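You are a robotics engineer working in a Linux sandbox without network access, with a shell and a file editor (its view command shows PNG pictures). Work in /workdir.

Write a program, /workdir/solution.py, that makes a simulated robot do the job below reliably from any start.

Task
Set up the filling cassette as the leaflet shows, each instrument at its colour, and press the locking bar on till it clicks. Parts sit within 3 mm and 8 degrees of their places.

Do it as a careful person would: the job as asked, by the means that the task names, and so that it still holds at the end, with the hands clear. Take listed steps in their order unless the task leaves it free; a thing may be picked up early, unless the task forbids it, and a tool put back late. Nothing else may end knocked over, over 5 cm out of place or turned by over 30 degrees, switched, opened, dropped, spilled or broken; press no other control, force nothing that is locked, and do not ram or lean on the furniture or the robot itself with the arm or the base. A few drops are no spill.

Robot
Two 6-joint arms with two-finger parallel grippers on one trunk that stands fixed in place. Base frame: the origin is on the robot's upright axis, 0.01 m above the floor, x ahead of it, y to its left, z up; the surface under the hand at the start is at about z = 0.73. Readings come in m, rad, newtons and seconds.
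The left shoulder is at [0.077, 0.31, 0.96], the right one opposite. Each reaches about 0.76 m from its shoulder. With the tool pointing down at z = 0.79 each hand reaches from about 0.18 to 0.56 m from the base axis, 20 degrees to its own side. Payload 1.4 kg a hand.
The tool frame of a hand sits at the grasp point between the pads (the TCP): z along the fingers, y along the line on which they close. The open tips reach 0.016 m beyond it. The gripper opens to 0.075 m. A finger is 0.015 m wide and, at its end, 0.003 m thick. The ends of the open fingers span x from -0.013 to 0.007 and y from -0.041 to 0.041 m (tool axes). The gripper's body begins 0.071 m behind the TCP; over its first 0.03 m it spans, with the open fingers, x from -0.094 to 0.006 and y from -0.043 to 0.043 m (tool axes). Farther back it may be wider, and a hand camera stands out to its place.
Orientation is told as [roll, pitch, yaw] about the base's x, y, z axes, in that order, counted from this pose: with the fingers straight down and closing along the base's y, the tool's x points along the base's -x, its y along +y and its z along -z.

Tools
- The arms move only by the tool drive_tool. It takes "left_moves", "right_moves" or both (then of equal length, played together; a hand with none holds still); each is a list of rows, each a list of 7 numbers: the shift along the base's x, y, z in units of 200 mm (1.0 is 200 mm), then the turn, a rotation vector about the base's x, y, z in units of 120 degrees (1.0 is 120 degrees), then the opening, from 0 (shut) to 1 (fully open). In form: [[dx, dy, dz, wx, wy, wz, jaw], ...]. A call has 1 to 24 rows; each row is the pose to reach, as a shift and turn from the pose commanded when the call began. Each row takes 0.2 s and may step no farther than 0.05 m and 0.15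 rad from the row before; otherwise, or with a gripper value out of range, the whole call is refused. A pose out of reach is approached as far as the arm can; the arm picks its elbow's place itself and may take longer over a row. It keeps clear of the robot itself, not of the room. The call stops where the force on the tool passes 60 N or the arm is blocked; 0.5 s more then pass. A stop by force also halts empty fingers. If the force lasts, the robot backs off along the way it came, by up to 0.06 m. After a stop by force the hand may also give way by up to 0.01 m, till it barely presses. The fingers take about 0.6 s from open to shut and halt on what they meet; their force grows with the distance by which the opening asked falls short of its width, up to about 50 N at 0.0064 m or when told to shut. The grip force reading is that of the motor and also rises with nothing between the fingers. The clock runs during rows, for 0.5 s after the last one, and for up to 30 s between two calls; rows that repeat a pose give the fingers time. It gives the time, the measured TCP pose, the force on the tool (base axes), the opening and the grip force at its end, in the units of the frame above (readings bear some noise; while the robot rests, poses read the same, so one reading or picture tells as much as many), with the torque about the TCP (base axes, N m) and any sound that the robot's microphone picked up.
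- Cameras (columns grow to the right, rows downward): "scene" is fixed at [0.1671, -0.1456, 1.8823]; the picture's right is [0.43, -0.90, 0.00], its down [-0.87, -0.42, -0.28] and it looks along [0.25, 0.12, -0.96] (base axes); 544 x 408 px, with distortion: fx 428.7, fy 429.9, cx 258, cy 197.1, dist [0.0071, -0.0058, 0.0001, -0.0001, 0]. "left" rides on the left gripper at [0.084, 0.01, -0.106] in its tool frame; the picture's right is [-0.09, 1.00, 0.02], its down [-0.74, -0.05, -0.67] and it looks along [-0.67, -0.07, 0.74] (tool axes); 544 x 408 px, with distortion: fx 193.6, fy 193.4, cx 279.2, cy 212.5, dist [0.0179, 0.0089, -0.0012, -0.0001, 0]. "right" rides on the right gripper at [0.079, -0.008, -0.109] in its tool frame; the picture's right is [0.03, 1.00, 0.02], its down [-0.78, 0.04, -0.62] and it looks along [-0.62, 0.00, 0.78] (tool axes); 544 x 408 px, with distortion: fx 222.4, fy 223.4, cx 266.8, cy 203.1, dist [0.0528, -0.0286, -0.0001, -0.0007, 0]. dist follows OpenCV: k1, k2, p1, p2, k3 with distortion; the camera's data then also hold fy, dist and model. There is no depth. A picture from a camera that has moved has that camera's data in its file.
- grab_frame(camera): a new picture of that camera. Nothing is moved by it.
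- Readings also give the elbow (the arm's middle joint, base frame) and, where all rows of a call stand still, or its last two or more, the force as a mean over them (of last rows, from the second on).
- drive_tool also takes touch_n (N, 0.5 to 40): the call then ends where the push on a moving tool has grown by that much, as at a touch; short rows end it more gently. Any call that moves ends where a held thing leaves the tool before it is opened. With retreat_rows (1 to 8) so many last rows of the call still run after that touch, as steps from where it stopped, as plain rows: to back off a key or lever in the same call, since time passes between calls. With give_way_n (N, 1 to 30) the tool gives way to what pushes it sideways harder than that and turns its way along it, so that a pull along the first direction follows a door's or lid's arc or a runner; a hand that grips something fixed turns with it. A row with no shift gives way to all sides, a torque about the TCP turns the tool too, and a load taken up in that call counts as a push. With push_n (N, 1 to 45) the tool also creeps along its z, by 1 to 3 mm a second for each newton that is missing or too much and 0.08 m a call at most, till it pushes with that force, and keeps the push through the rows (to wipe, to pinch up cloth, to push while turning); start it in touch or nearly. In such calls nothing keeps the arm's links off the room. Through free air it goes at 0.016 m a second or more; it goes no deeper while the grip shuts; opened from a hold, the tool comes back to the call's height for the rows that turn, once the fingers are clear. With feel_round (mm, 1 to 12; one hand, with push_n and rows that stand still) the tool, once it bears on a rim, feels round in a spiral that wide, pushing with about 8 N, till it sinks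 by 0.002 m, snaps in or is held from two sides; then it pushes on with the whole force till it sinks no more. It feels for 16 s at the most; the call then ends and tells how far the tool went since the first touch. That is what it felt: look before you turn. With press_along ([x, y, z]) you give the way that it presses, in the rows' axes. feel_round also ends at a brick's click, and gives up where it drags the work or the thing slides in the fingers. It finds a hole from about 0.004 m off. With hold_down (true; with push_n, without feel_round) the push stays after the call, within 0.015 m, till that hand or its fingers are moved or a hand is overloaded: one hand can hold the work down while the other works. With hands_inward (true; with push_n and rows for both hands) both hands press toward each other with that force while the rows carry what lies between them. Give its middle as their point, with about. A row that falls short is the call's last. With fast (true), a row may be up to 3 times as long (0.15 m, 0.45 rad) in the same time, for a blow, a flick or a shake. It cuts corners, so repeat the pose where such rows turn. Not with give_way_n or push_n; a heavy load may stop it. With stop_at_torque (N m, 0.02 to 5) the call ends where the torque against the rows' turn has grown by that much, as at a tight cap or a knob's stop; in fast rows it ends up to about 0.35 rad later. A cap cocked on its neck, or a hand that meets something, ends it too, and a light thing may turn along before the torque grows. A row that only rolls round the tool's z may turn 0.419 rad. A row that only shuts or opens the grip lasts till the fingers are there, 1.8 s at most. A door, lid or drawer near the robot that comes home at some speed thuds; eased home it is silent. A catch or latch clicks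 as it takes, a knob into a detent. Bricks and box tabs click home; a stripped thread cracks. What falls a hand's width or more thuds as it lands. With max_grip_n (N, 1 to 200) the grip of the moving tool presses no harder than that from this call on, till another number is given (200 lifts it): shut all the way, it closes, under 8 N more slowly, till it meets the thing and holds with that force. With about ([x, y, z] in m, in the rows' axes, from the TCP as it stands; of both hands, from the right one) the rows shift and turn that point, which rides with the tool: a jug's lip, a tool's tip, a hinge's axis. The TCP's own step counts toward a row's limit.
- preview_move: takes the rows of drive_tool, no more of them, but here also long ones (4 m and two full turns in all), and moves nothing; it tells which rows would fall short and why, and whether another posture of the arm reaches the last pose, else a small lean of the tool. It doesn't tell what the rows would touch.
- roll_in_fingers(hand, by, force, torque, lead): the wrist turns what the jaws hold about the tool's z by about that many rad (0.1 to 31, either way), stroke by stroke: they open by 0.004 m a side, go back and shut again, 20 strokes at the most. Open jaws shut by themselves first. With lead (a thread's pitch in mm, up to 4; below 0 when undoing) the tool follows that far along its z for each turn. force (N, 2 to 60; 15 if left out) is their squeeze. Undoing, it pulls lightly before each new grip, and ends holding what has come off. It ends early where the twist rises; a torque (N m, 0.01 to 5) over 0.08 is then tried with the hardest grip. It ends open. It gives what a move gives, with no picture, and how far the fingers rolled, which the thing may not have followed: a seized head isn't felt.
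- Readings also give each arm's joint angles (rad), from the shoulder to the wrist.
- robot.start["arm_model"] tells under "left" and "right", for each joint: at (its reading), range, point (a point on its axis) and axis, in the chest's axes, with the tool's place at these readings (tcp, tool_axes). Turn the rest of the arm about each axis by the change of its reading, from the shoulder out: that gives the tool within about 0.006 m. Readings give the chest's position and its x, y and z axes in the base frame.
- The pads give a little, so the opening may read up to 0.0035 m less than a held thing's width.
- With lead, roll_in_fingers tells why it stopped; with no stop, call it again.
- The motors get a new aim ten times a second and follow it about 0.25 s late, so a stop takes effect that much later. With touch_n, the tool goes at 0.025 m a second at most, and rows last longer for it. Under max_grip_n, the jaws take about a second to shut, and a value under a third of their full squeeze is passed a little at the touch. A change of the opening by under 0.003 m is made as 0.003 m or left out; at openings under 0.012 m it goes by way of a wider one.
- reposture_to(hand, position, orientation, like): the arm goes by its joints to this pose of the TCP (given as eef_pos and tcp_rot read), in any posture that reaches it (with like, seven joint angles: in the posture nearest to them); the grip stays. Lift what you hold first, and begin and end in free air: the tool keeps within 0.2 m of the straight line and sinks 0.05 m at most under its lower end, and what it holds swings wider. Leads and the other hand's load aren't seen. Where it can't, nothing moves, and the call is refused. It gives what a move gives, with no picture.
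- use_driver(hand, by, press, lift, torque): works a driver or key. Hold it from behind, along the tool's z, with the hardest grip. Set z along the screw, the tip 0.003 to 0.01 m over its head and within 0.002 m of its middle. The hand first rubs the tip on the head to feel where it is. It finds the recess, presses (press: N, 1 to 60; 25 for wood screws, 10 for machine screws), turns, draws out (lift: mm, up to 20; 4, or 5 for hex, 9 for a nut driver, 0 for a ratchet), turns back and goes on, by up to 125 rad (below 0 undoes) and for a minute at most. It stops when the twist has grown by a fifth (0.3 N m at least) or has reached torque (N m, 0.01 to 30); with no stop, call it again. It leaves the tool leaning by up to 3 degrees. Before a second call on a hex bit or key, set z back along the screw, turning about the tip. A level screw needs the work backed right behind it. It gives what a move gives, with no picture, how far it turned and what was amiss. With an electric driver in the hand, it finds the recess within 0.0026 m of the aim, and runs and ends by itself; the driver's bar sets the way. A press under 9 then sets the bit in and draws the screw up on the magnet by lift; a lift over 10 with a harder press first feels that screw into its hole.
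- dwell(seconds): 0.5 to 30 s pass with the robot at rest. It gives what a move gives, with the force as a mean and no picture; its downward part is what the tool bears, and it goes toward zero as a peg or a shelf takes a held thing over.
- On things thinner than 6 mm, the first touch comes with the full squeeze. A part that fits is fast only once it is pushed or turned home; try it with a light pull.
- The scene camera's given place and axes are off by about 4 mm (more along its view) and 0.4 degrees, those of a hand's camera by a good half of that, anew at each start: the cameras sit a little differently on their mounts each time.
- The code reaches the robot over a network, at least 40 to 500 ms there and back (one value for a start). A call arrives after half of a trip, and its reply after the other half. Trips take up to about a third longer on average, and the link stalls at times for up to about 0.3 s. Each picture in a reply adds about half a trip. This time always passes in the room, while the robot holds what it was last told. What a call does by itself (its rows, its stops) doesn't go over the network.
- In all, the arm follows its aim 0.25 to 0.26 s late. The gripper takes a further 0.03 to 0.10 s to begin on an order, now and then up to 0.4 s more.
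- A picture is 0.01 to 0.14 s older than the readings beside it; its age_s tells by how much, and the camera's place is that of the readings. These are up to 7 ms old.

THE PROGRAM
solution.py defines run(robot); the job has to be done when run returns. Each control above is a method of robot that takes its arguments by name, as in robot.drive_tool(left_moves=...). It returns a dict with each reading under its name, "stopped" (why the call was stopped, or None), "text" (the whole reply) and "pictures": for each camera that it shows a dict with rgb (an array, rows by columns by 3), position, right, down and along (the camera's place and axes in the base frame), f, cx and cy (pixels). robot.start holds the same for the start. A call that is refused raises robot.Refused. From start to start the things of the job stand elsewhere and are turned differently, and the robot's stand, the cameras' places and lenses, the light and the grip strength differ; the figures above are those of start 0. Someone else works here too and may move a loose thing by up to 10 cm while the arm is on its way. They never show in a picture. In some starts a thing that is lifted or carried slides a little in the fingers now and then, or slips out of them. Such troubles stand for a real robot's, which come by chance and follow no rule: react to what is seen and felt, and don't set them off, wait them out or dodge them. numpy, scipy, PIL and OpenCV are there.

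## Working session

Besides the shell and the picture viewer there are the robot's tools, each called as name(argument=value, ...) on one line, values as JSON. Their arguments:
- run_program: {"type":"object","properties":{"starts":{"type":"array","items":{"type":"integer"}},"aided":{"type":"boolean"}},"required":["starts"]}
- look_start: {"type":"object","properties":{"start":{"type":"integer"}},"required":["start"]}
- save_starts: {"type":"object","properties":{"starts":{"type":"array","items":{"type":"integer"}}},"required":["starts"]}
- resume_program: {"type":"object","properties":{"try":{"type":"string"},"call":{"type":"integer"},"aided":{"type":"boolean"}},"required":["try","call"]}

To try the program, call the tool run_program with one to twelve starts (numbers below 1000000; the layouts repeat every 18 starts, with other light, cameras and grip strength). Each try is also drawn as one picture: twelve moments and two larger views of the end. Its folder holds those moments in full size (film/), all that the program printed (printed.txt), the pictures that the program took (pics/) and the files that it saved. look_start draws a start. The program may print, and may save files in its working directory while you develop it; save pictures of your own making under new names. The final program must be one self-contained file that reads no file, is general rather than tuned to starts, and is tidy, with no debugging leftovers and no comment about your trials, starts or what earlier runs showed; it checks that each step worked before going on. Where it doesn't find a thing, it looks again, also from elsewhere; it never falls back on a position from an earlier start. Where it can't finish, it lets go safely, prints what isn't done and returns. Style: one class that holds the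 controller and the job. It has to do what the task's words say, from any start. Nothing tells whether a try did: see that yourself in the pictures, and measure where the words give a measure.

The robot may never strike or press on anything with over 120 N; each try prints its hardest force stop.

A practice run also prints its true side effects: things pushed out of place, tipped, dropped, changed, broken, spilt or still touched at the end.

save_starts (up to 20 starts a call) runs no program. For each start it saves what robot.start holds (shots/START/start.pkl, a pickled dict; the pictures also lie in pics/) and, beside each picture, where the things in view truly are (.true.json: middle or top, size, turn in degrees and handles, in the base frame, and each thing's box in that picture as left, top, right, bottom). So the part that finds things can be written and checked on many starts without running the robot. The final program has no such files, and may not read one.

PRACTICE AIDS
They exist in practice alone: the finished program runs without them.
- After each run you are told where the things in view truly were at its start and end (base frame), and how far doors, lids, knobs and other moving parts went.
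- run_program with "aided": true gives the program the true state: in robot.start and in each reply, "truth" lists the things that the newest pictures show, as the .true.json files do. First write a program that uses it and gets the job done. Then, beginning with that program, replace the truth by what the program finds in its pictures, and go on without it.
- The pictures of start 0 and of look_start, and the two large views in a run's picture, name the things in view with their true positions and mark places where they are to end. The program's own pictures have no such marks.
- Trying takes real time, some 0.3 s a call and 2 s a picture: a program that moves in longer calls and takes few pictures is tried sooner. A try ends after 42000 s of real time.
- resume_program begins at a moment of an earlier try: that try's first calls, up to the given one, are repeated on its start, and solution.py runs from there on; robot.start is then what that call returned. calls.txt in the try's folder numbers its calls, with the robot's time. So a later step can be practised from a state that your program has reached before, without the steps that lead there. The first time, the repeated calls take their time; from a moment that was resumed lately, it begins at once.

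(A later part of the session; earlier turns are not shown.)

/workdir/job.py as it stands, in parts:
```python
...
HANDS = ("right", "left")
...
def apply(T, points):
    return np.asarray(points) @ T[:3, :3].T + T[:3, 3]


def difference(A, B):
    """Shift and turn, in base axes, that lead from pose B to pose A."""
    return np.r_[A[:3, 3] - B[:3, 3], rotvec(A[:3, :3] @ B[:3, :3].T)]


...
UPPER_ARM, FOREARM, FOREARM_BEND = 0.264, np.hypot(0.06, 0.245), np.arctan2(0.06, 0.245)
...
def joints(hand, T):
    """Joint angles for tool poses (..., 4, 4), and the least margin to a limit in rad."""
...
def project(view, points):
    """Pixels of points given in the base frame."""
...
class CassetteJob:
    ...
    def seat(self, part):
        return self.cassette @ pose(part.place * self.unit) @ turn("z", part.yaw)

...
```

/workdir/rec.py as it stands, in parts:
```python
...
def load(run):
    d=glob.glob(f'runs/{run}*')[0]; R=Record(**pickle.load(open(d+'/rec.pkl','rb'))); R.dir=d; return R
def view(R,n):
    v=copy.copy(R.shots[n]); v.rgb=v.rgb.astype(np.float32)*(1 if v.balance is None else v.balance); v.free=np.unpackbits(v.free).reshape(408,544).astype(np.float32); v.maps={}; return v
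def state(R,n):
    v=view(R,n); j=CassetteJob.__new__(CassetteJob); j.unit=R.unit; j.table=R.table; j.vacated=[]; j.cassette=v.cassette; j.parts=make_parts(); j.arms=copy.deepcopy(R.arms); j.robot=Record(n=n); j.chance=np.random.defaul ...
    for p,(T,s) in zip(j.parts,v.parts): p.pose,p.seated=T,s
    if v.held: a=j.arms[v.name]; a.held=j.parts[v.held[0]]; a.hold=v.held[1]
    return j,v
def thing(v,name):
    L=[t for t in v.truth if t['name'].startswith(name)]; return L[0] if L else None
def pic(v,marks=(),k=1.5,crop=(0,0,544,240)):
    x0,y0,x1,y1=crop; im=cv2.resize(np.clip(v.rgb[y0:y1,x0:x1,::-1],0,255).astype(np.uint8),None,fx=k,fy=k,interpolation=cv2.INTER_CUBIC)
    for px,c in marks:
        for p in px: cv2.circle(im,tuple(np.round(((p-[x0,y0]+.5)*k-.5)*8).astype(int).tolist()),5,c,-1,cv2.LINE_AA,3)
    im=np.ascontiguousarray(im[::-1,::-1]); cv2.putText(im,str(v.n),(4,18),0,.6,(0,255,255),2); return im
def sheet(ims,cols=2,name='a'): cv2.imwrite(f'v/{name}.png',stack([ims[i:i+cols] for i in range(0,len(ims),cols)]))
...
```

View /workdir/v/a.png

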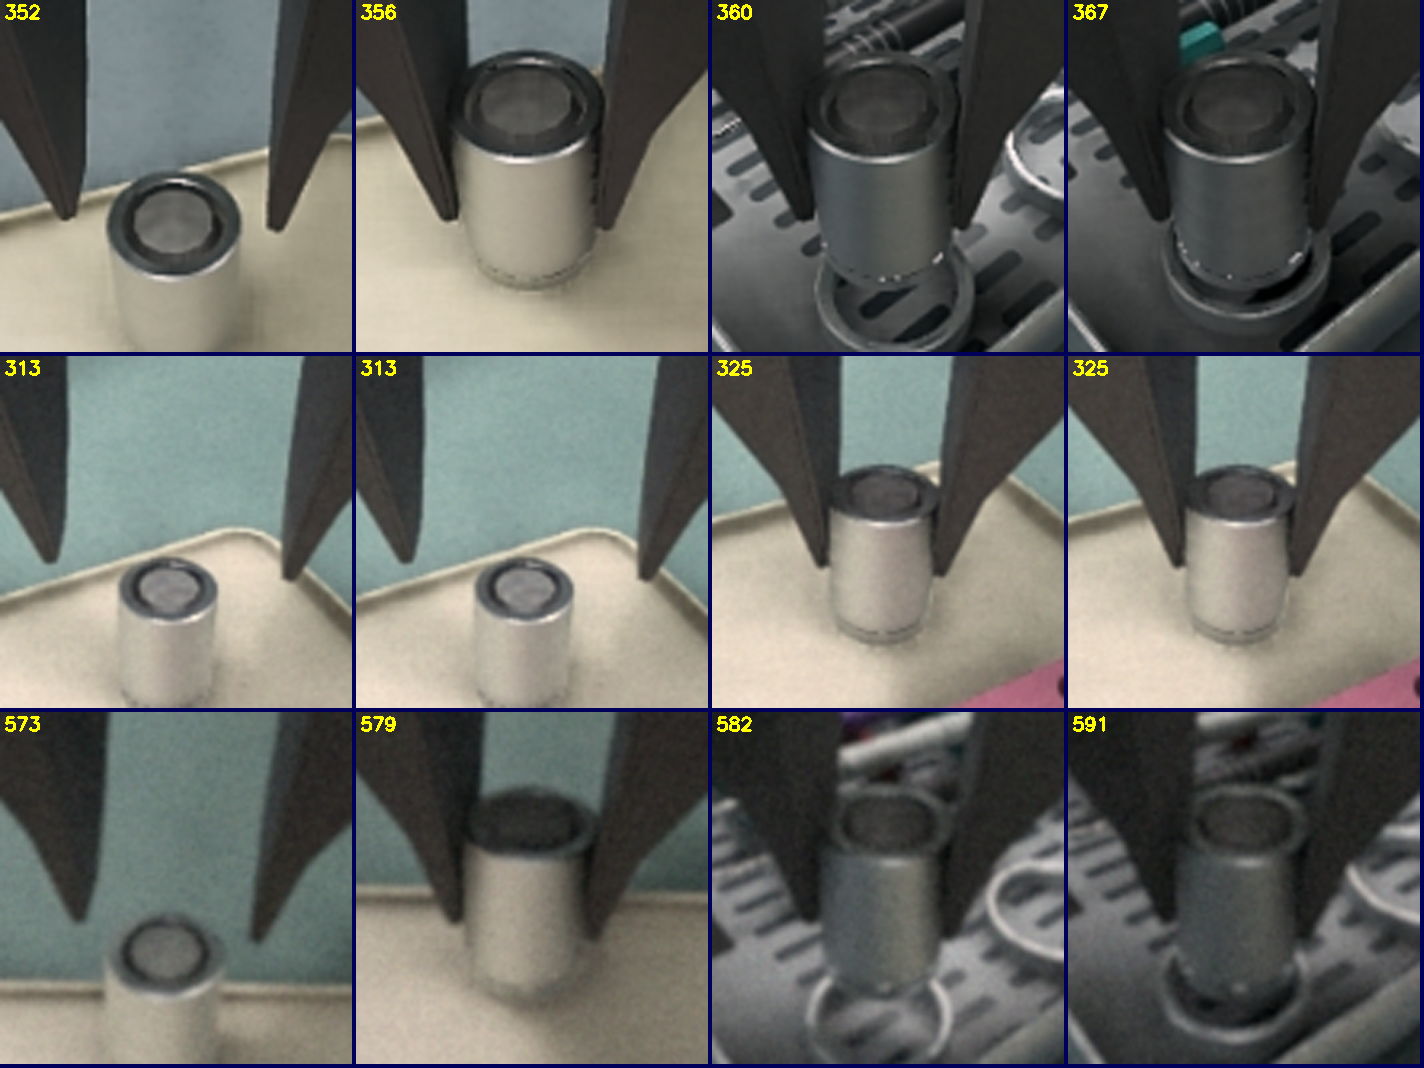

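```bash
cd /workdir && grep -h "JUDGE.*pellet" runs/012_start*/log.txt; for s in 3 5 7 8; do echo $s; grep "JUDGE.*pellet" runs/012_start$s/log.txt | awk '{print $2}' | tr '\n' ' '; done; cat > k2.py <<'E'
from rec import *
# raw crops around a seat
ims=[]
for a in sys.argv[1:]:
    r,ns,i=a.split(':'); R=load(r)
    for n in ns.split(','):
        n=min(R.shots,key=lambda m:abs(m-int(n))); j,v=state(R,n); p=j.parts[int(i)]
        x,y=project(v,apply(j.seat(p),[0,0,.017])).astype(int); W=40
        ims.append(pic(v,[],4.3,(x-W,y-W,x+W,y+W)))
sheet(ims,4)
E
```

```text
  JUDGE 553 pellet holder False [0.1 0.7 0. ] 0.23
  JUDGE 357 pellet holder False [-0.9  0.6  0. ] 0.18
  JUDGE 375 pellet holder False [ 0.4 -2.4 -0. ] 0.28
  JUDGE 377 pellet holder False [2.3 2.9 0. ] 0.23
  JUDGE 607 pellet holder True [-0.6  0.  -0. ] 0.74
  JUDGE 661 pellet holder True [-0.6  0.5  0. ] 0.63
3
553 5
357 7
375 377 8
607 661 
```

```bash
cd /workdir && grep -h "JUDGE.*pellet" runs/011_start*/log.txt; python3 k2.py 012_start3:553,555,683:10 012_start5:357,359:10 012_start7:375:10 012_start8:607,661:10
```

```text
  JUDGE 778 pellet holder True [ 1.2 -0.6 -0. ] 0.77
  JUDGE 887 pellet holder True [ 0.8 -0.5 -0. ] 0.74
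  JUDGE 977 pellet holder True [ 0.8 -0.5 -0. ] 0.75
  JUDGE 1055 pellet holder True [ 0.8 -0.5 -0. ] 0.75Traceback (most recent call last):
  File "/workdir/k2.py", line 9, in <module>
    ims.append(pic(v,[],4.3,(x-W,y-W,x+W,y+W)))
               ~~~^^^^^^^^^^^^^^^^^^^^^^^^^^^^
  File "/workdir/rec.py", line 18, in pic
    x0,y0,x1,y1=crop; im=cv2.resize(np.clip(v.rgb[y0:y1,x0:x1,::-1],0,255).astype(np.uint8),None,fx=k,fy=k,interpolation=cv2.INTER_CUBIC)
                         ~~~~~~~~~~^^^^^^^^^^^^^^^^^^^^^^^^^^^^^^^^^^^^^^^^^^^^^^^^^^^^^^^^^^^^^^^^^^^^^^^^^^^^^^^^^^^^^^^^^^^^^^^^^^^^^^
cv2.error: OpenCV(4.12.0) /io/opencv/modules/imgproc/src/resize.cpp:4208: error: (-215:Assertion failed) !ssize.empty() in function 'resize'
```

View /workdir/v/a.png

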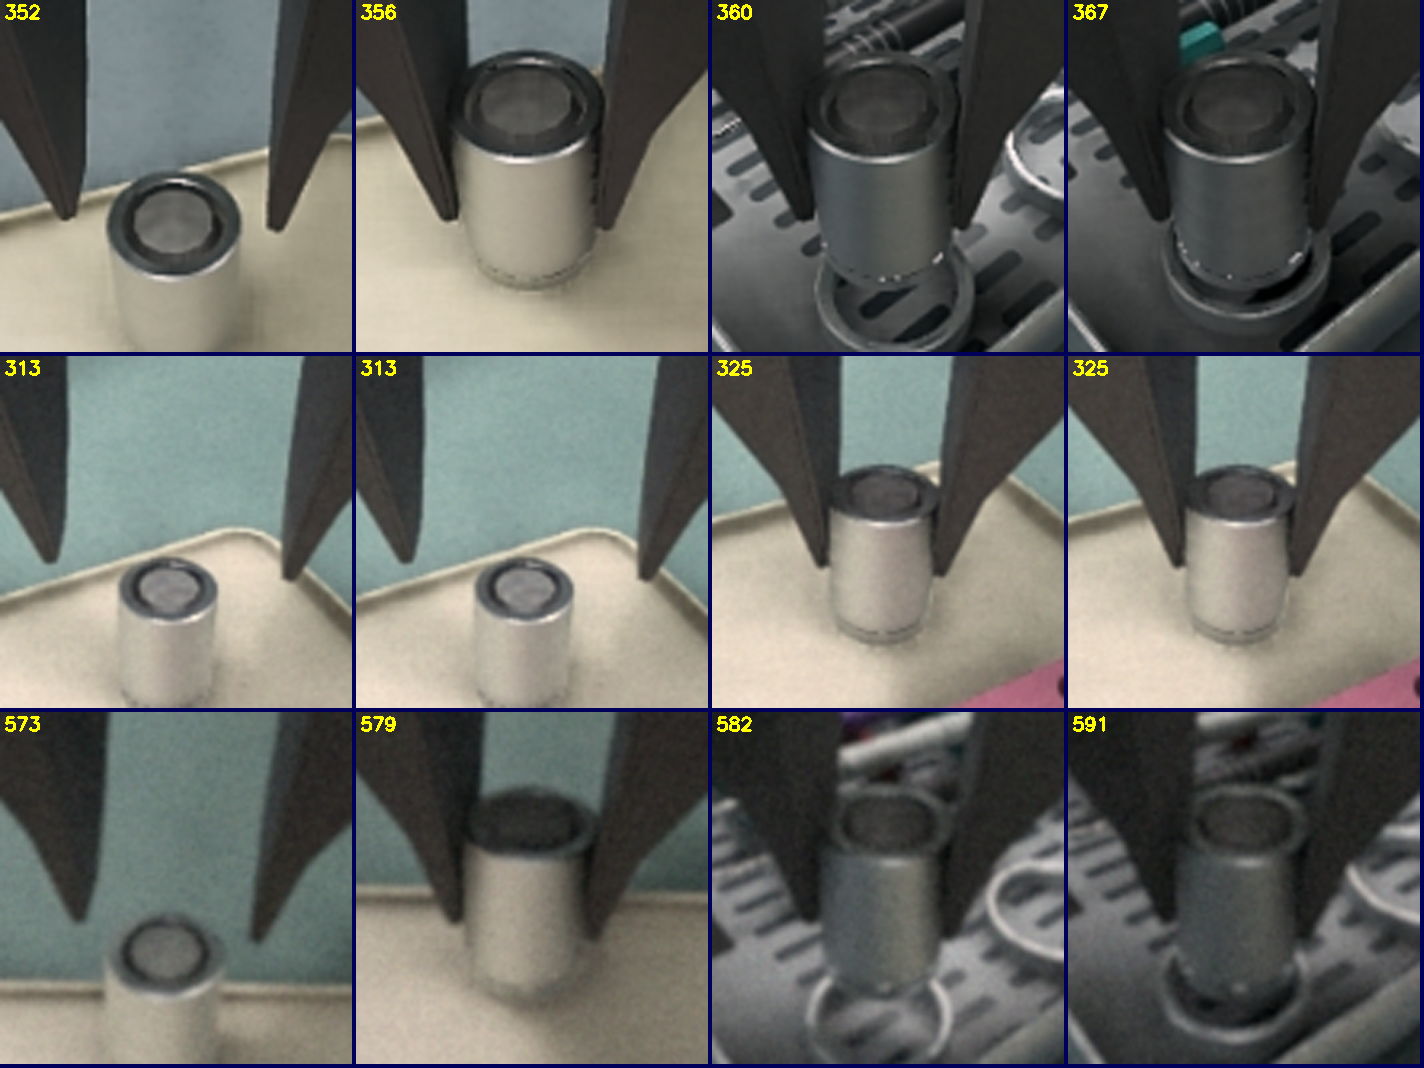

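```bash
cd /workdir && sed -i 's/; W=40$/; W=40; x=np.clip(x,W,544-W); y=np.clip(y,W,408-W)/' k2.py && python3 k2.py 012_start3:553,555,683:10 012_start5:357,359:10 012_start7:375:10 012_start8:607,661:10
```

```text
(no output)
```

View /workdir/v/a.png

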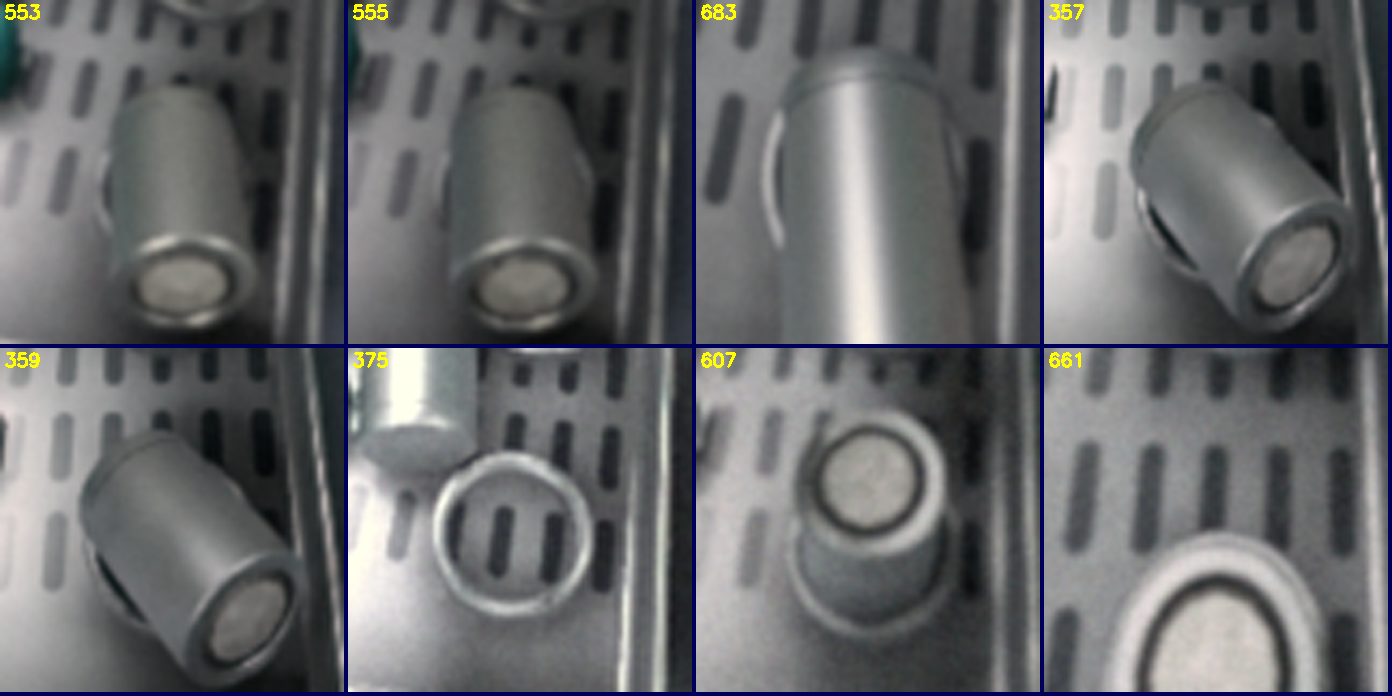

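```bash
cd /workdir && cat slip.py moved.py; python3 moved.py 012 2>&1 | grep -vi "pellet\|cassette" | cut -c1-200 | head -60
```

```text
# truth of the held part in the tool frame, per hold (frame offset taken from the cassette)
from rec import *
NAMES=['silicone rail']*2+['red mirror','orange','yellow','green','blue','purple','white','black','pellet','liner cup','red bur','locking']
def true_of(v,i,near):
    L=[t for t in v.truth if t['name'].startswith(NAMES[i])]
    return min(L,key=lambda t:norm(np.array(t['centre'])-near)) if L else None
if __name__=='__main__':
  for d in sorted(glob.glob('runs/'+sys.argv[1]+'*')):
    R=load(d[5:]); print('==',d); ns=sorted(R.shots)
    for m,n in zip(ns,ns[1:]):
        w,v=R.shots[m],R.shots[n]
        if v.held and not w.held:
            i=v.held[0]; a,b=true_of(w,i,w.tool[:3,3]),true_of(v,i,v.tool[:3,3])
            if a and b:
                h=lambda t:(t['foot_top_z'][1]-t['foot_top_z'][0])*1e3
                dz=((b['centre'][2]-v.tool[2,3])-(a['centre'][2]-w.tool[2,3]))*1e3
                if len(sys.argv)>2 or abs(h(b)-h(a))>3.5 or abs(dz)>3.5: print(m,NAMES[i][:6],v.name[0],angles(w.tool),'pad',apply(inv(v.held[1]),PAD)*1e3,'gap %.1f %.1f'%(w.gap*1e3,v.gap*1e3),'h %.0f>%.0f dz %.1f'%(h(a),h(b),dz))
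# things whose true place changed while they were not held
from slip import *
for d in sorted(glob.glob('runs/'+sys.argv[1]+'*')):
    R=load(d[5:]); last={}; out=[]; touched={}
    for n in sorted(R.shots):
        v=R.shots[n]
        if v.held: touched[NAMES[v.held[0]]]=n
        names=[t['name'] for t in v.truth]
        for t in v.truth:
            k=t['name']; c=np.array(t['centre']); old=last.setdefault(k,[])
            if old:
                m,p,tl=min(old[-12:] if k.startswith('sil') else old[-1:],key=lambda o:norm(o[1]-c))
                if norm(p-c)>float(os.environ.get('T',.006)) and not any(k.startswith(a) and b>=m for a,b in touched.items()) and not (k.startswith('sil') and (len(old)<3 or touched.get('silicone rail',-99)>n-15)):
                    out.append(f"{k[:10]} {m}-{n} {((c-p)*1e3).round().astype(int)} t{t['tilt']}")
            old.append((n,c,t['tilt']))
    print(d[5:],'; '.join(out))
012_start0 orange exp 143-148 [  4 -91   0] t105; black comp 399-404 [   1 -106   -3] t105
012_start1 filling ca 394-396 [ -9 -11   0] t0; silicone r 367-396 [-8 -8  0] t0; silicone r 392-396 [ -8 -13   0] t0; red mirror 394-396 [ -3 -10   0] t15; orange exp 394-396 [ -5 -10   0] t15; yello
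012_start2 filling ca 571-578 [ -1 -11   0] t0; silicone r 546-578 [ -2 -11   0] t0; silicone r 546-578 [ -2 -11   0] t0; red mirror 571-578 [ -2 -11   0] t15; orange exp 571-578 [ -2 -11   0] t15; ye
012_start4 filling ca 506-513 [ 9 11  0] t0; silicone r 481-513 [ 8 10  0] t0; silicone r 481-513 [ 8 11  0] t0; red mirror 506-513 [ 6 10  0] t15; orange exp 506-513 [ 6 10  0] t15; yellow poc 506-51
012_start5 red bur st 318-320 [-16  25   0] t0
012_start6 
012_start7 
012_start8 
012_start9 liner cup 1277-1288 [-7  3 -2] t86; liner cup 1308-1321 [15  7  0] t90; liner cup 1384-1386 [ 1 23  0] t90
```

```bash
cd /workdir && python3 slip.py 012 2>&1 | cut -c1-220 | head -70
```

```text
== runs/012_start0
161 orange r yaw 5 pitch 26 roll 12 pad [ 2.  -0.3  1.1] gap 9.2 9.2 h 16>19 dz 3.8
415 black r yaw 25 pitch 25 roll 0 pad [-20.7  -0.1   0.8] gap 9.0 9.0 h 24>16 dz -0.6
== runs/012_start1
322 black l yaw 12 pitch 20 roll 0 pad [-21.3  -0.   -0.1] gap 9.3 9.3 h 12>16 dz -1.8
== runs/012_start2
226 purple l yaw -16 pitch 20 roll -0 pad [-0.   0.1 -0.5] gap 8.4 8.4 h 10>14 dz -0.2
== runs/012_start3
== runs/012_start4
== runs/012_start5
293 black l yaw 1 pitch 20 roll 0 pad [-21.3   0.1   0. ] gap 9.2 9.2 h 11>16 dz -3.8
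== runs/012_start6
303 black l yaw -3 pitch 20 roll -23 pad [14.5  0.2 -0.4] gap 9.4 9.4 h 13>17 dz -0.5
== runs/012_start7
227 purple l yaw 3 pitch 5 roll 0 pad [ 0.2  0.  -1.1] gap 8.7 8.7 h 11>15 dz -1.4
255 white l yaw 3 pitch 5 roll 0 pad [-0.   0.1 -0.7] gap 8.7 8.7 h 11>16 dz -1.0
279 black l yaw 3 pitch 25 roll -0 pad [-18.8   0.    0.5] gap 8.7 8.7 h 11>15 dz -2.2
== runs/012_start8
401 purple r yaw 10 pitch 30 roll 0 pad [ 0.4 -0.1  0.9] gap 9.6 9.6 h 11>17 dz 3.1
== runs/012_start9
314 purple r yaw 3 pitch 35 roll 0 pad [-0.3 -0.3  7.2] gap 8.6 8.6 h 11>17 dz 0.6
1288 liner  r yaw 76 pitch 37 roll -19 pad [ 0.1 -0.4  9.2] gap 26.9 26.9 h 38>43 dz -1.3
```

```bash
cd /workdir && awk '/PLAN 134 /,/PLAN 148/' runs/012_start0/log.txt | cut -c1-200 | grep -v "fit 14[6-9]"; python3 - <<'E'
from rec import *
R=load('012_start0')
for n in (143,144,145,146,147,400,401):
    name,k,r=R.calls[n-1]; print(n,name,{a:(len(b) if isinstance(b,list) else b) for a,b in k.items()}, r.get('stopped'), r.get('left_finger_gap'), r.get('left_eef_pos'), r.get('heard'))
print(R.calls[144][2]['text'][:400])
for n in (143,148,399,404):
    t=thing(R.shots[n],'orange' if n<200 else 'black'); print(n,t)
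sheet([pic(view(R,n),k=1,crop=(0,0,544,408)) for n in (143,148,399,404)],2)
E
```

```text
PLAN 134 orange instrument left yaw 5 pitch 5 roll 0 > yaw 5 pitch 5 roll 0 cost 4.7 [0.  0.  3.1] [483.8 114.1 755.8]
    fit 137 orange instrument [-4.4 -2.6  5.1  0.1 -1.1  4.1] sh 1.00 e 0.60 t 0.47 f 0.89 
    fit 137 green instrument [-4.  -3.1  4.1  0.  -0.4  0. ] sh 0.91 e 0.44 t 0.43 f 0.86 
    fit 137 blue instrument [-5.2 -1.5  0.9 -0.   0.6 15. ] sh 1.00 e 0.47 t 0.34 f 0.72 
    fit 137 white instrument [-3.3 -2.2  4.4  0.1 -0.8 -2.1] sh 1.00 e 0.73 t 0.41 f 0.82 
    fit 137 black instrument [ 0.1  2.1 -4.8 -0.1  1.3  9.3] sh 0.81 e 0.78 t 0.49 f 0.72 
    fit 139 orange instrument [-0.9 -2.1  1.2  0.  -0.3 -2. ] sh 0.90 e 0.53 t 0.37 f 0.86 
   at grasp [ 0.2  0.1  0.5 -0.9 -1.6 -0.1]
   gap -1.2 30.1
    fit 143 orange instrument [ 0.5  0.  -0.2 -2.3 23.6  0.8] sh 0.61 e 0.47 t 0.33 f 0.90 
   bias [ 0.3  0.  -0.4]
  STOPPED 145 stopped in row 6 (left hand): the held thing left the tool; the commanded pose is now the measured one
SETBACK 145 stopped in row 6 (left hand): the held thing left the tool; the commanded pose is now the measured one
 search orange instrument [482.9 137.2]
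  found 148 orange instrument [479.9 113.1 751.4] [-0. -0.  1.]
PLAN 148 orange instrument right yaw 5 pitch 25 roll 11 > yaw 7 pitch 25 roll 11 cost 1.8 [-0.  -0.2  0.8] 
143 grab_frame {'camera': 'left'} None None None None
144 drive_tool {'left_moves': 5} None 0.0092 [0.4774, 0.2042, 0.7721] None
145 drive_tool {'left_moves': 9} stopped in row 6 (left hand): the held thing left the tool; the commanded pose is now the measured one 0.0 [0.4839, 0.1366, 0.811] None
146 drive_tool {'left_moves': 2} None 0.0079 [0.484, 0.1363, 0.8114] None
147 drive_tool {'left_moves': 5} None 0.075 [0.4897, 0.1362, 0.8237] None
400 drive_tool {'left_moves': 5} None 0.0092 [0.4599, 0.1418, 0.7725] None
401 drive_tool {'left_moves': 15} stopped in row 8 (left hand): the held thing left the tool; the commanded pose is now the measured one 0.0 [0.4448, 0.0003, 0.8118] None
clock: 246.8
left_eef_pos: [0.4839, 0.1366, 0.811]
left_tcp_rot: [-0.029, -0.11, 0.145]
left_contact_force: [1.2, -1.0, 0.4]
left_torque: [0.07, -0.01, 0.0]
left_finger_gap: 0.0
left_grip_force: 22.3
left_joint angles: [0.333, 0.887, 0.0, 1.215, 0.93, 1.595, 0.475]
left_elbow: [0.2719, 0.227, 1.127]
right_eef_pos: [0.2461, -0.4837, 0.9586]
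right_tcp_rot: [-0.042, -0.002, -0.026]
right_contact_forc
143 {'name': 'orange explorer', 'centre': [0.478, 0.206, 0.752], 'size': [0.013, 0.173, 0.01], 'yaw': -84.0, 'tilt': 6, 'foot_top_z': [0.746, 0.758]}
148 {'name': 'orange explorer', 'centre': [0.482, 0.115, 0.752], 'size': [0.013, 0.173, 0.01], 'yaw': 96.0, 'tilt': 105, 'foot_top_z': [0.744, 0.76]}
399 {'name': 'black composite paddle', 'centre': [0.484, 0.146, 0.752], 'size': [0.01, 0.166, 0.01], 'yaw': -84.0, 'tilt': 16, 'foot_top_z': [0.746, 0.759]}
404 {'name': 'black composite paddle', 'centre': [0.485, 0.04, 0.749], 'size': [0.01, 0.166, 0.01], 'yaw': 130.0, 'tilt': 105, 'foot_top_z': [0.737, 0.761]}
```

View /workdir/v/a.png

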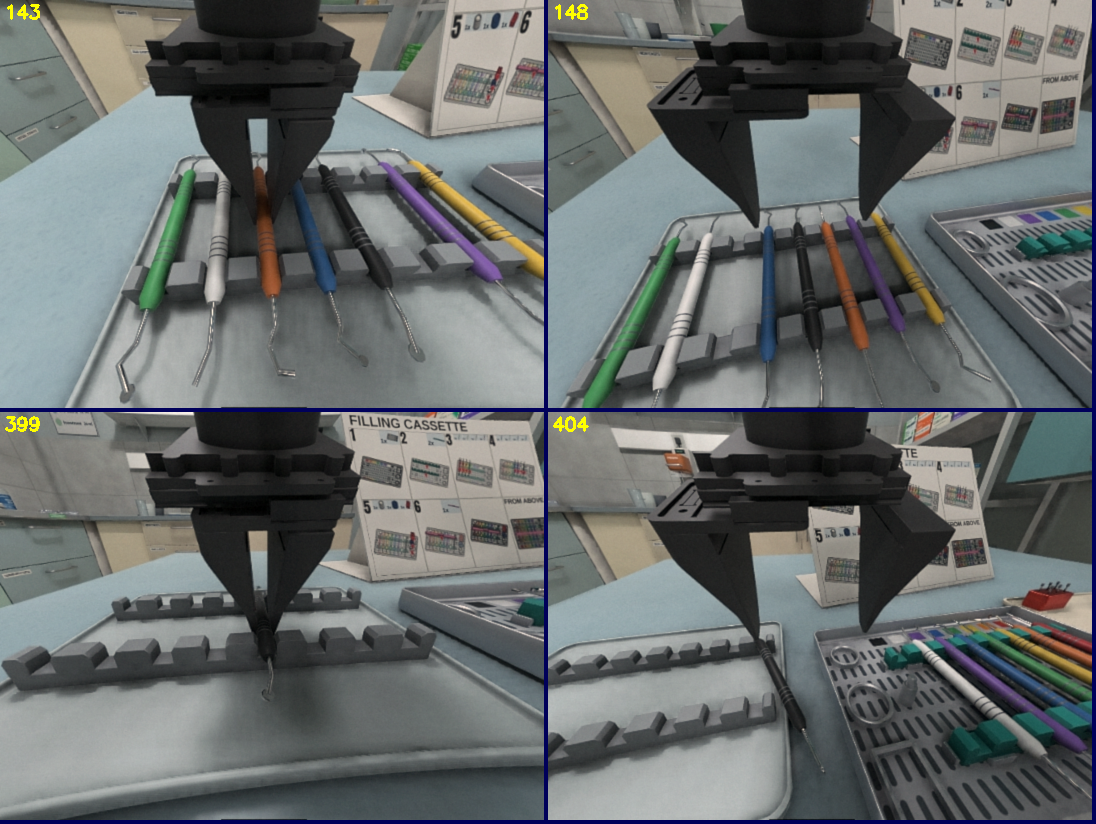

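```bash
cd /workdir && awk '/PLAN 367 /,/PLAN 428/' runs/012_start5/log.txt | grep -v "fit \|found" | cut -c1-200; python3 - <<'E'
from rec import *
R=load('012_start5')
for n in range(368,404):
    name,k,r=R.calls[n-1]
    if name=='drive_tool':
        h='left' if 'left_moves' in k else 'right'
        extra=[l for l in r['text'].split('\n') if not l.startswith(('left_','right_','clock','chest'))]
        print(n,h[0],len(k[h+'_moves']),np.array(k[h+'_moves'][-1][:3])*200, np.array(r[h+'_eef_pos'])*1e3, r[h+'_contact_force'], extra)
E
```

```text
PLAN 367 pellet holder right yaw -34 pitch 45 roll 5 > yaw -22 pitch -21 roll 17 cost 8.2 [-0.1 -0.3 20.1] [ 337.7 -312.1  765.7]
   at grasp [  -0.3   -3.4   36.2  145.8 -409.2    2.8]
SETBACK 384 the fingers did not get round the pellet holder
 search pellet holder [634.3 -77.4]
 search pellet holder [704.3 -77.4]
 search pellet holder [559.3 -77.4]
SETBACK 386 no grip brings the pellet holder to its place
PLAN 386 liner cup right yaw 0 pitch 5 roll -0 > yaw 63 pitch 5 roll 1 cost 0.1 [-0.   0.  17.9] 
   at grasp [   0.1   -2.1   39.   282.3 -242.3 -202.2]
SETBACK 403 the fingers did not get round the liner cup
   clear [   2.8   -8.2   43.7  318.6 -270.2 -222.3]
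 search liner cup [ 508.1 -327.8]
PLAN 407 liner cup right yaw -30 pitch 5 roll -0 > yaw 63 pitch 5 roll 1 cost 0.1 [-0.   0.  17.9] 
   at grasp [  -0.    -2.3   38.5  102.9 -364.4 -194.9]
SETBACK 424 the fingers did not get round the liner cup
   clear [   2.4   -7.    42.7  146.3 -391.9 -209.7]
 search liner cup [ 507.5 -328.1]
PLAN 428 liner cup right yaw -15 pitch 5 roll -0 > yaw 63 pitch 5 roll 1 cost 0.1 [ 0.  -0.  17.9] 
368 r 12 [90.7 28.6 -8.4] [631.4 -62.9 852.7] [5.2, 2.6, 1.1] ["right joints allow a turn about the tool's z of: [1.047, -0.175]"]
370 r 10 [-7.7 -0.4 -6.6] [629.6 -63.9 853. ] [-4.4, -2.9, 0.8] ['right hand out of reach, approached as far as the arm can: row 3 (row 3: the arm is stretched; short by 0.002 m and 0.087 rad)', "right joints allow a turn about the tool's z of: [1.047, 0.0]"]
372 r 3 [-4.3  3.2 -4.3] [622.7 -65.9 847.4] [6.1, 2.6, -1.3] ['right hand out of reach, approached as far as the arm can: row 3 (row 3: the arm is stretched; short by 0.004 m and 0.035 rad)', "right joints allow a turn about the tool's z of: [1.047, 0.0]"]
373 r 1 [0.5 2.6 1. ] [623.6 -63.5 851.8] [-2.9, -0.7, 1.2] ["right joints allow a turn about the tool's z of: [1.047, 0.0]"]
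374 r 1 [-0.5  0.  -3. ] [622.3 -63.4 847.2] [0.8, -0.8, 0.5] ["right joints allow a turn about the tool's z of: [1.047, 0.0]"]
375 r 1 [0.6 0.  1.1] [621.1 -64.1 844.8] [1.9, -0.5, -3.1] ["right joints allow a turn about the tool's z of: [1.047, 0.0]"]
376 r 1 [1.8 0.  3.5] [623.7 -64.4 849.6] [0.7, -0.8, -1.1] ["right joints allow a turn about the tool's z of: [0.175, 0.0]"]
377 r 1 [-0.8  0.  -1.2] [624.4 -62.6 851.9] [-2.9, -1.5, 2.6] ["right joints allow a turn about the tool's z of: [0.175, 0.0]"]
378 r 11 [ -0.7   0.9 -39.4] [624.9 -62.2 853.1] [-2.9, -1.6, 1.1] ['right hand out of reach, approached as far as the arm can: row 1 (row 1: the arm is stretched; short by 0.004 m and 0.017 rad)', "right joints allow a turn about the tool's z of: [1.047, 0.0]"]
379 r 4 [-0.5 -0.7 -4.3] [622.2 -64.  843.1] [7.9, 4.6, -0.8] ["right joints allow a turn about the tool's z of: [1.047, -2.967]"]
380 r 1 [1.7 0.  0. ] [624.8 -62.4 847.1] [-6.9, -4.7, 0.5] ["right joints allow a turn about the tool's z of: [1.047, -2.967]"]
381 r 1 [-1.  0.  0.] [623.2 -63.6 845. ] [7.4, 6.3, -1.6] ["right joints allow a turn about the tool's z of: [1.047, -2.967]"]
382 r 1 [0.7 0.  0. ] [623.6 -63.6 845.1] [-3.2, -2.5, -1.0] ["right joints allow a turn about the tool's z of: [1.047, -2.967]"]
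383 r 1 [0.3 0.  0. ] [623.6 -63.6 845.1] [-2.4, -1.8, -0.3] ["right joints allow a turn about the tool's z of: [1.047, -2.967]"]
384 r 1 [0.3 0.  0. ] [623.6 -63.6 845.1] [-2.0, -1.2, -0.6] ["right joints allow a turn about the tool's z of: [1.047, -2.967]"]
385 r 14 [-105.9    2.    61.1] [520.6 -61.3 906.2] [4.3, 2.2, -0.7] ["right joints allow a turn about the tool's z of: [1.222, -2.967]"]
387 r 22 [  -0.6 -268.4  -31.8] [ 518.5 -329.4  876.2] [-1.2, 0.7, 2.1] ["right joints allow a turn about the tool's z of: [1.92, -2.094]"]
389 r 5 [  0.7  -0.4 -31.3] [ 519.  -330.5  845. ] [-3.9, 1.3, 0.7] ["right joints allow a turn about the tool's z of: [1.92, -2.094]"]
391 r 3 [-3.4  5.5 -6.5] [ 515.9 -325.   839.2] [-2.2, -0.1, 0.7] ["right joints allow a turn about the tool's z of: [1.92, -2.094]"]
392 r 1 [-0.3  0.   0. ] [ 515.9 -325.   839.2] [-2.7, 0.0, 2.2] ["right joints allow a turn about the tool's z of: [1.92, -2.094]"]
393 r 1 [-0.3  0.   0. ] [ 515.9 -325.   839.2] [-3.1, 1.1, 1.3] ["right joints allow a turn about the tool's z of: [1.92, -2.094]"]
394 r 1 [-0.3  0.   0. ] [ 515.8 -324.9  839.4] [-2.6, 0.6, -1.0] ["right joints allow a turn about the tool's z of: [1.92, -2.094]"]
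395 r 1 [-0.2  0.   0. ] [ 515.8 -324.8  839.2] [-0.6, 0.1, 1.3] ["right joints allow a turn about the tool's z of: [1.92, -2.094]"]
396 r 1 [-0.2  0.   0. ] [ 515.8 -324.8  839.2] [-1.2, -0.5, 1.3] ["right joints allow a turn about the tool's z of: [1.92, -2.094]"]
397 r 8 [ -0.1   0.6 -19.1] [ 515.3 -324.3  820.1] [-1.5, 0.2, 1.2] ["right joints allow a turn about the tool's z of: [2.094, -2.094]"]
398 r 6 [ 0.3 -0.6 -4.3] [ 514.2 -325.6  812.6] [5.5, -0.9, -1.5] ["right joints allow a turn about the tool's z of: [1.92, -2.094]"]
399 r 1 [1.6 0.  0. ] [ 514.4 -325.6  812.5] [-1.1, 0.3, -1.7] ["right joints allow a turn about the tool's z of: [1.92, -2.094]"]
400 r 1 [1.4 0.  0. ] [ 516.4 -325.4  814. ] [-2.6, 0.0, -0.4] ["right joints allow a turn about the tool's z of: [1.92, -2.094]"]
401 r 1 [-0.6  0.   0. ] [ 516.4 -325.4  814. ] [-3.1, 0.7, -0.3] ["right joints allow a turn about the tool's z of: [1.92, -2.094]"]
402 r 1 [-0.6  0.   0. ] [ 515.6 -325.6  813.1] [-0.8, -0.4, -0.1] ["right joints allow a turn about the tool's z of: [1.92, -2.094]"]
403 r 1 [0.2 0.  0. ] [ 515.9 -325.8  813.3] [-2.1, 0.7, -0.3] ["right joints allow a turn about the tool's z of: [1.92, -2.094]"]
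```

```bash
cd /workdir && python3 - <<'E'
from rec import *
import re
np.set_printoptions(precision=2)
for d in sorted(glob.glob('runs/01[12]*')):
    R=load(d[5:]); c=0
    for n,(name,k,r) in enumerate(R.calls,1):
        if name=='drive_tool':
            h='left' if 'left_moves' in k else 'right'
            extra=[l for l in r['text'].split('\n') if not l.startswith(('left_','right_','clock','chest')) and 'joints allow' not in l]
            if extra and c<6:
                c+=1; print(d[5:],n,h[0],np.array(r[h+'_joint angles']), ' | '.join(extra).replace('approached as far as the arm can','')[:170])
print([k for k in r])
E
```

```text
011_start10 303 r [0.8  1.2  0.   0.86 0.46 1.82 0.73] stopped in row 3 (right hand): the force on the tool changed by as much as was asked; the commanded pose now lies on the row's line, as far along as the tool got
011_start10 709 r [-0.44  1.1   0.    0.97  0.64  1.55  0.1 ] stopped in row 3 (right hand): the force on the tool changed by as much as was asked; the commanded pose now lies on the row's line, as far along as the tool got
011_start10 841 r [-0.43  1.16  0.    0.84  0.74  1.59  0.08] stopped in row 2 (right hand): the force on the tool changed by as much as was asked; the commanded pose now lies on the row's line, as far along as the tool got
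011_start10 1165 r [ 0.43  1.04  0.    1.    0.85  1.36 -0.65] heard: snap
011_start5 741 r [0.38 1.35 0.   0.32 0.72 1.52 0.18] right hand out of reach, : row 3 (row 3: the arm is stretched; short by 0.004 m and 0.017 rad)
011_start9 395 r [0.86 1.26 0.   0.7  0.65 1.85 0.83] stopped in row 3 (right hand): the force on the tool changed by as much as was asked; the commanded pose now lies on the row's line, as far along as the tool got
011_start9 740 r [-0.17  0.95  0.    1.29  0.43  1.65  0.07] stopped in row 3 (right hand): the force on the tool changed by as much as was asked; the commanded pose now lies on the row's line, as far along as the tool got
011_start9 1078 r [0.41 0.94 0.   1.26 0.78 1.67 0.55] heard: snap
012_start0 145 l [0.33 0.89 0.   1.22 0.93 1.59 0.47] stopped in row 6 (left hand): the held thing left the tool; the commanded pose is now the measured one
012_start0 401 l [0.7  0.78 0.   1.42 0.62 1.87 0.81] stopped in row 8 (left hand): the held thing left the tool; the commanded pose is now the measured one
012_start0 560 r [-0.42  1.28  0.    0.84  0.12  1.66  0.1 ] stopped in row 3 (right hand): the force on the tool changed by as much as was asked; the commanded pose now lies on the row's line, as far along as the tool got
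012_start0 613 r [-0.39  1.37  0.    0.34  0.74  1.62  0.06] right hand out of reach, : row 5 (row 5: the arm is stretched; short by 0.021 m and 0.035 rad)
012_start1 516 r [-0.2   1.    0.    1.2   0.69  1.57  0.07] stopped in row 3 (right hand): the force on the tool changed by as much as was asked; the commanded pose now lies on the row's line, as far along as the tool got
012_start1 690 r [-0.19  0.83  0.    1.63  0.15  1.59  0.08] stopped in row 3 (right hand): the force on the tool changed by as much as was asked; the commanded pose now lies on the row's line, as far along as the tool got
012_start2 432 r [-0.13  0.95  0.    1.32  0.25  1.58  0.11] stopped in row 3 (right hand): the force on the tool changed by as much as was asked; the commanded pose now lies on the row's line, as far along as the tool got
012_start2 499 r [-0.09  1.04  0.    1.12  0.47  1.87  0.62] stopped in row 3 (right hand): the force on the tool changed by as much as was asked; the commanded pose now lies on the row's line, as far along as the tool got
012_start3 706 r [0.53 0.73 0.   1.63 0.69 1.58 0.56] heard: snap
012_start5 370 r [0.51 1.32 0.   0.34 0.98 2.21 0.92] right hand out of reach, : row 3 (row 3: the arm is stretched; short by 0.002 m and 0.087 rad)
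012_start5 372 r [0.51 1.3  0.   0.38 0.98 2.21 0.92] right hand out of reach, : row 3 (row 3: the arm is stretched; short by 0.004 m and 0.035 rad)
012_start5 378 r [0.51 1.33 0.   0.29 1.02 2.21 0.92] right hand out of reach, : row 1 (row 1: the arm is stretched; short by 0.004 m and 0.017 rad)
012_start5 511 r [0.16 0.33 0.   1.93 0.39 2.48 2.05] right hand out of reach, : row 3 (row 3: joint 6 at its end (1 is at the shoulder); short by 0.009 m and 0.105 rad)
012_start5 513 r [0.16 0.33 0.   1.93 0.39 2.48 2.05] right hand out of reach, : row 1 (row 1: joint 6 at its end (1 is at the shoulder); short by 0.011 m and 0.122 rad)
012_start5 516 r [-0.01  0.34  0.    2.18 -0.28  2.62  2.06] right hand out of reach, : row 11 (row 11: joint 6 at its end (1 is at the shoulder); short by 0.007 m and 0.07 rad)
012_start7 492 r [0.83 0.81 0.   1.41 0.77 1.65 0.8 ] heard: snap
012_start8 681 r [0.55 0.89 0.   1.33 0.8  1.61 0.47] heard: snap
012_start9 702 r [-0.21  1.    0.    1.18  0.55  1.4  -0.39] stopped in row 3 (right hand): the force on the tool changed by as much as was asked; the commanded pose now lies on the row's line, as far along as the tool got
012_start9 826 r [-0.18  1.29  0.    0.56  1.12  1.77  0.9 ] stopped in row 3 (right hand): the force on the tool changed by as much as was asked; the commanded pose now lies on the row's line, as far along as the tool got
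012_start9 829 r [-0.18  1.33  0.    0.3   1.33  1.77  0.91] right hand out of reach, : row 2 (row 2: the arm can't take that pose from this posture; short by 0.01 m and 0.0 rad)
012_start9 889 r [ 0.09  0.46  0.    2.27 -0.06  1.29 -0.47] stops so far: 1, the hardest at 66 N | stopped in row 3 (right hand): the force on the tool passed its limit at 66 N (the readings are from after the stop); the commanded
012_start9 890 r [ 0.09  0.44  0.    2.27 -0.04  1.29 -0.47] stops so far: 1, the hardest at 66 N
012_start9 891 r [-0.12  1.03  0.    1.14  0.63  1.94  0.91] stops so far: 1, the hardest at 66 N
['stopped', 'text', 'taken']
```

```bash
cd /workdir && python3 - <<'E'
from rec import *
np.set_printoptions(precision=1)
for d in sorted(glob.glob('runs/012*')):
    R=load(d[5:]); 
    for h in HANDS:
        L=[];bends=[]
        for n,v in R.shots.items():
            if v.name==h and n<340 and R.calls[n-2][0]=='drive_tool':
                k=R.calls[n-2][1].get(h+'_moves')
                if k and len(k)>3 and k[-1]==k[-2]==k[-3]: L.append(difference(v.told,v.command)*1e3)
                bends.append(joints(h,v.told)[0][2]-FOREARM_BEND)
        L=np.array(L); print(d[9:],h[0],len(L),'first8',L[:8].mean(0),'all',L.mean(0),'sd',L.std(0),'bend %.2f'%min(bends))
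E
```

```text
start0 r 46 first8 [-0.4 -0.2 -0.3 -1.   1.6  2.6] all [-0.1  0.1  0.3  2.6  1.2 -1.8] sd [0.8 0.8 1.1 5.5 3.5 6.2] bend 0.47
start0 l 18 first8 [-0.  -0.1  0.4 -1.5 -0.9  2. ] all [-0.2 -0.4  0.8 -1.5  1.  -0.6] sd [0.6 0.8 1.  4.2 3.9 4.3] bend 0.51
start1 r 19 first8 [-0.2 -0.1  0.5 -1.5  0.5  3.4] all [-0.5  0.1  0.6 -0.4  1.2  2.6] sd [0.9 0.8 1.4 4.3 4.1 4. ] bend 0.59
start1 l 47 first8 [-0.7 -0.3 -0.1 -1.2  1.6  0.8] all [-0.7  0.3  0.7  0.2  2.5  0.3] sd [1.2 0.8 1.4 3.1 4.2 3.9] bend 0.63
start2 r 26 first8 [-0.2  0.1  0.1  0.  -0.8  2.5] all [-0.5  0.3  0.6  0.4  0.5  2.6] sd [1.  0.9 1.5 4.4 5.5 4.2] bend 0.45
start2 l 38 first8 [-0.5  0.2 -0.2 -0.3  3.6  1.6] all [-0.3 -0.3  0.5 -0.2  2.2  0.3] sd [0.7 0.6 1.1 4.5 3.2 5.5] bend 0.60
start3 r 40 first8 [-0.3  0.1  0.  -0.2  1.4  1.6] all [-0.3 -0.3  0.5  0.1  1.   0.2] sd [0.8 1.  1.  3.9 4.8 3.8] bend 0.60
start3 l 26 first8 [0.  0.1 0.7 0.8 0.  2.7] all [-0.5  0.   0.7 -0.3  1.7 -1.2] sd [0.9 0.7 1.  4.8 4.8 4.6] bend 0.48
start4 r 25 first8 [-0.3  0.1  0.3 -0.7  0.8  1.8] all [-0.4  0.2  0.7 -0.7  1.4  0.9] sd [0.6 0.8 1.4 4.  3.9 4.2] bend 0.54
start4 l 41 first8 [-0.6 -0.1  0.1 -0.7  1.5  0.9] all [-0.7  0.4  0.7 -0.3  1.9 -2.2] sd [0.8 0.8 1.3 2.8 4.6 4.7] bend 0.55
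start5 r 26 first8 [-0.2 -0.3  0.1 -1.7  1.2  4.2] all [-0.   0.1  0.2 -0.2  1.5  2.5] sd [0.9 0.9 1.3 4.7 4.8 5.1] bend 0.68
start5 l 42 first8 [-0.2  0.3  0.6 -0.5  1.3  1.3] all [-0.6 -0.1  0.9  0.7  1.3 -0.2] sd [1.  0.9 1.  3.5 4.1 5.9] bend 0.77
start6 r 23 first8 [-0.8  0.2 -0.2 -0.7  2.3  3.6] all [-1.  -0.   0.7 -0.4  2.   1.2] sd [0.7 0.9 1.3 4.8 5.2 5.5] bend 0.48
start6 l 44 first8 [-0.1  0.2  0.   0.2 -0.   2.4] all [-0.5  0.   0.4 -0.2  0.9  0.2] sd [0.8 0.7 1.2 3.2 4.  4.8] bend 0.54
start7 r 25 first8 [ 0.3 -0.3  0.  -1.1  0.9  2.7] all [-0.  -0.3  0.6 -0.9  0.8  1. ] sd [0.7 1.  0.9 3.9 4.6 3.4] bend 0.81
start7 l 43 first8 [-0.1  0.3 -0.4  1.8  2.   1.2] all [-0.4 -0.4  0.4  0.7  1.6  0.1] sd [0.8 1.  0.9 3.9 4.  3.8] bend 0.98
start8 r 39 first8 [ 0.2 -0.2  0.5 -1.4 -0.9  3.6] all [-0.   0.   0.5 -0.5  0.3  2. ] sd [0.9 0.9 1.  3.5 4.4 4.4] bend 0.71
start8 l 39 first8 [-0.8  0.  -0.3 -1.   2.2  2.4] all [-1.  -0.1  0.5 -0.4  1.8 -0.1] sd [1.1 1.1 1.4 5.3 4.6 5. ] bend 0.53
start9 r 36 first8 [-0.5 -0.3  0.4 -3.1  1.   5.1] all [-0.3  0.2  0.8 -0.1  0.9  2.6] sd [1.  1.  1.1 4.7 3.6 5. ] bend 0.48
start9 l 27 first8 [-0.8  0.3 -0.2 -1.5  1.2  2.1] all [-1.  -0.1  0.8 -1.7  2.5 -1.5] sd [1.  0.5 1.5 3.3 4.4 3.8] bend 0.48
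```

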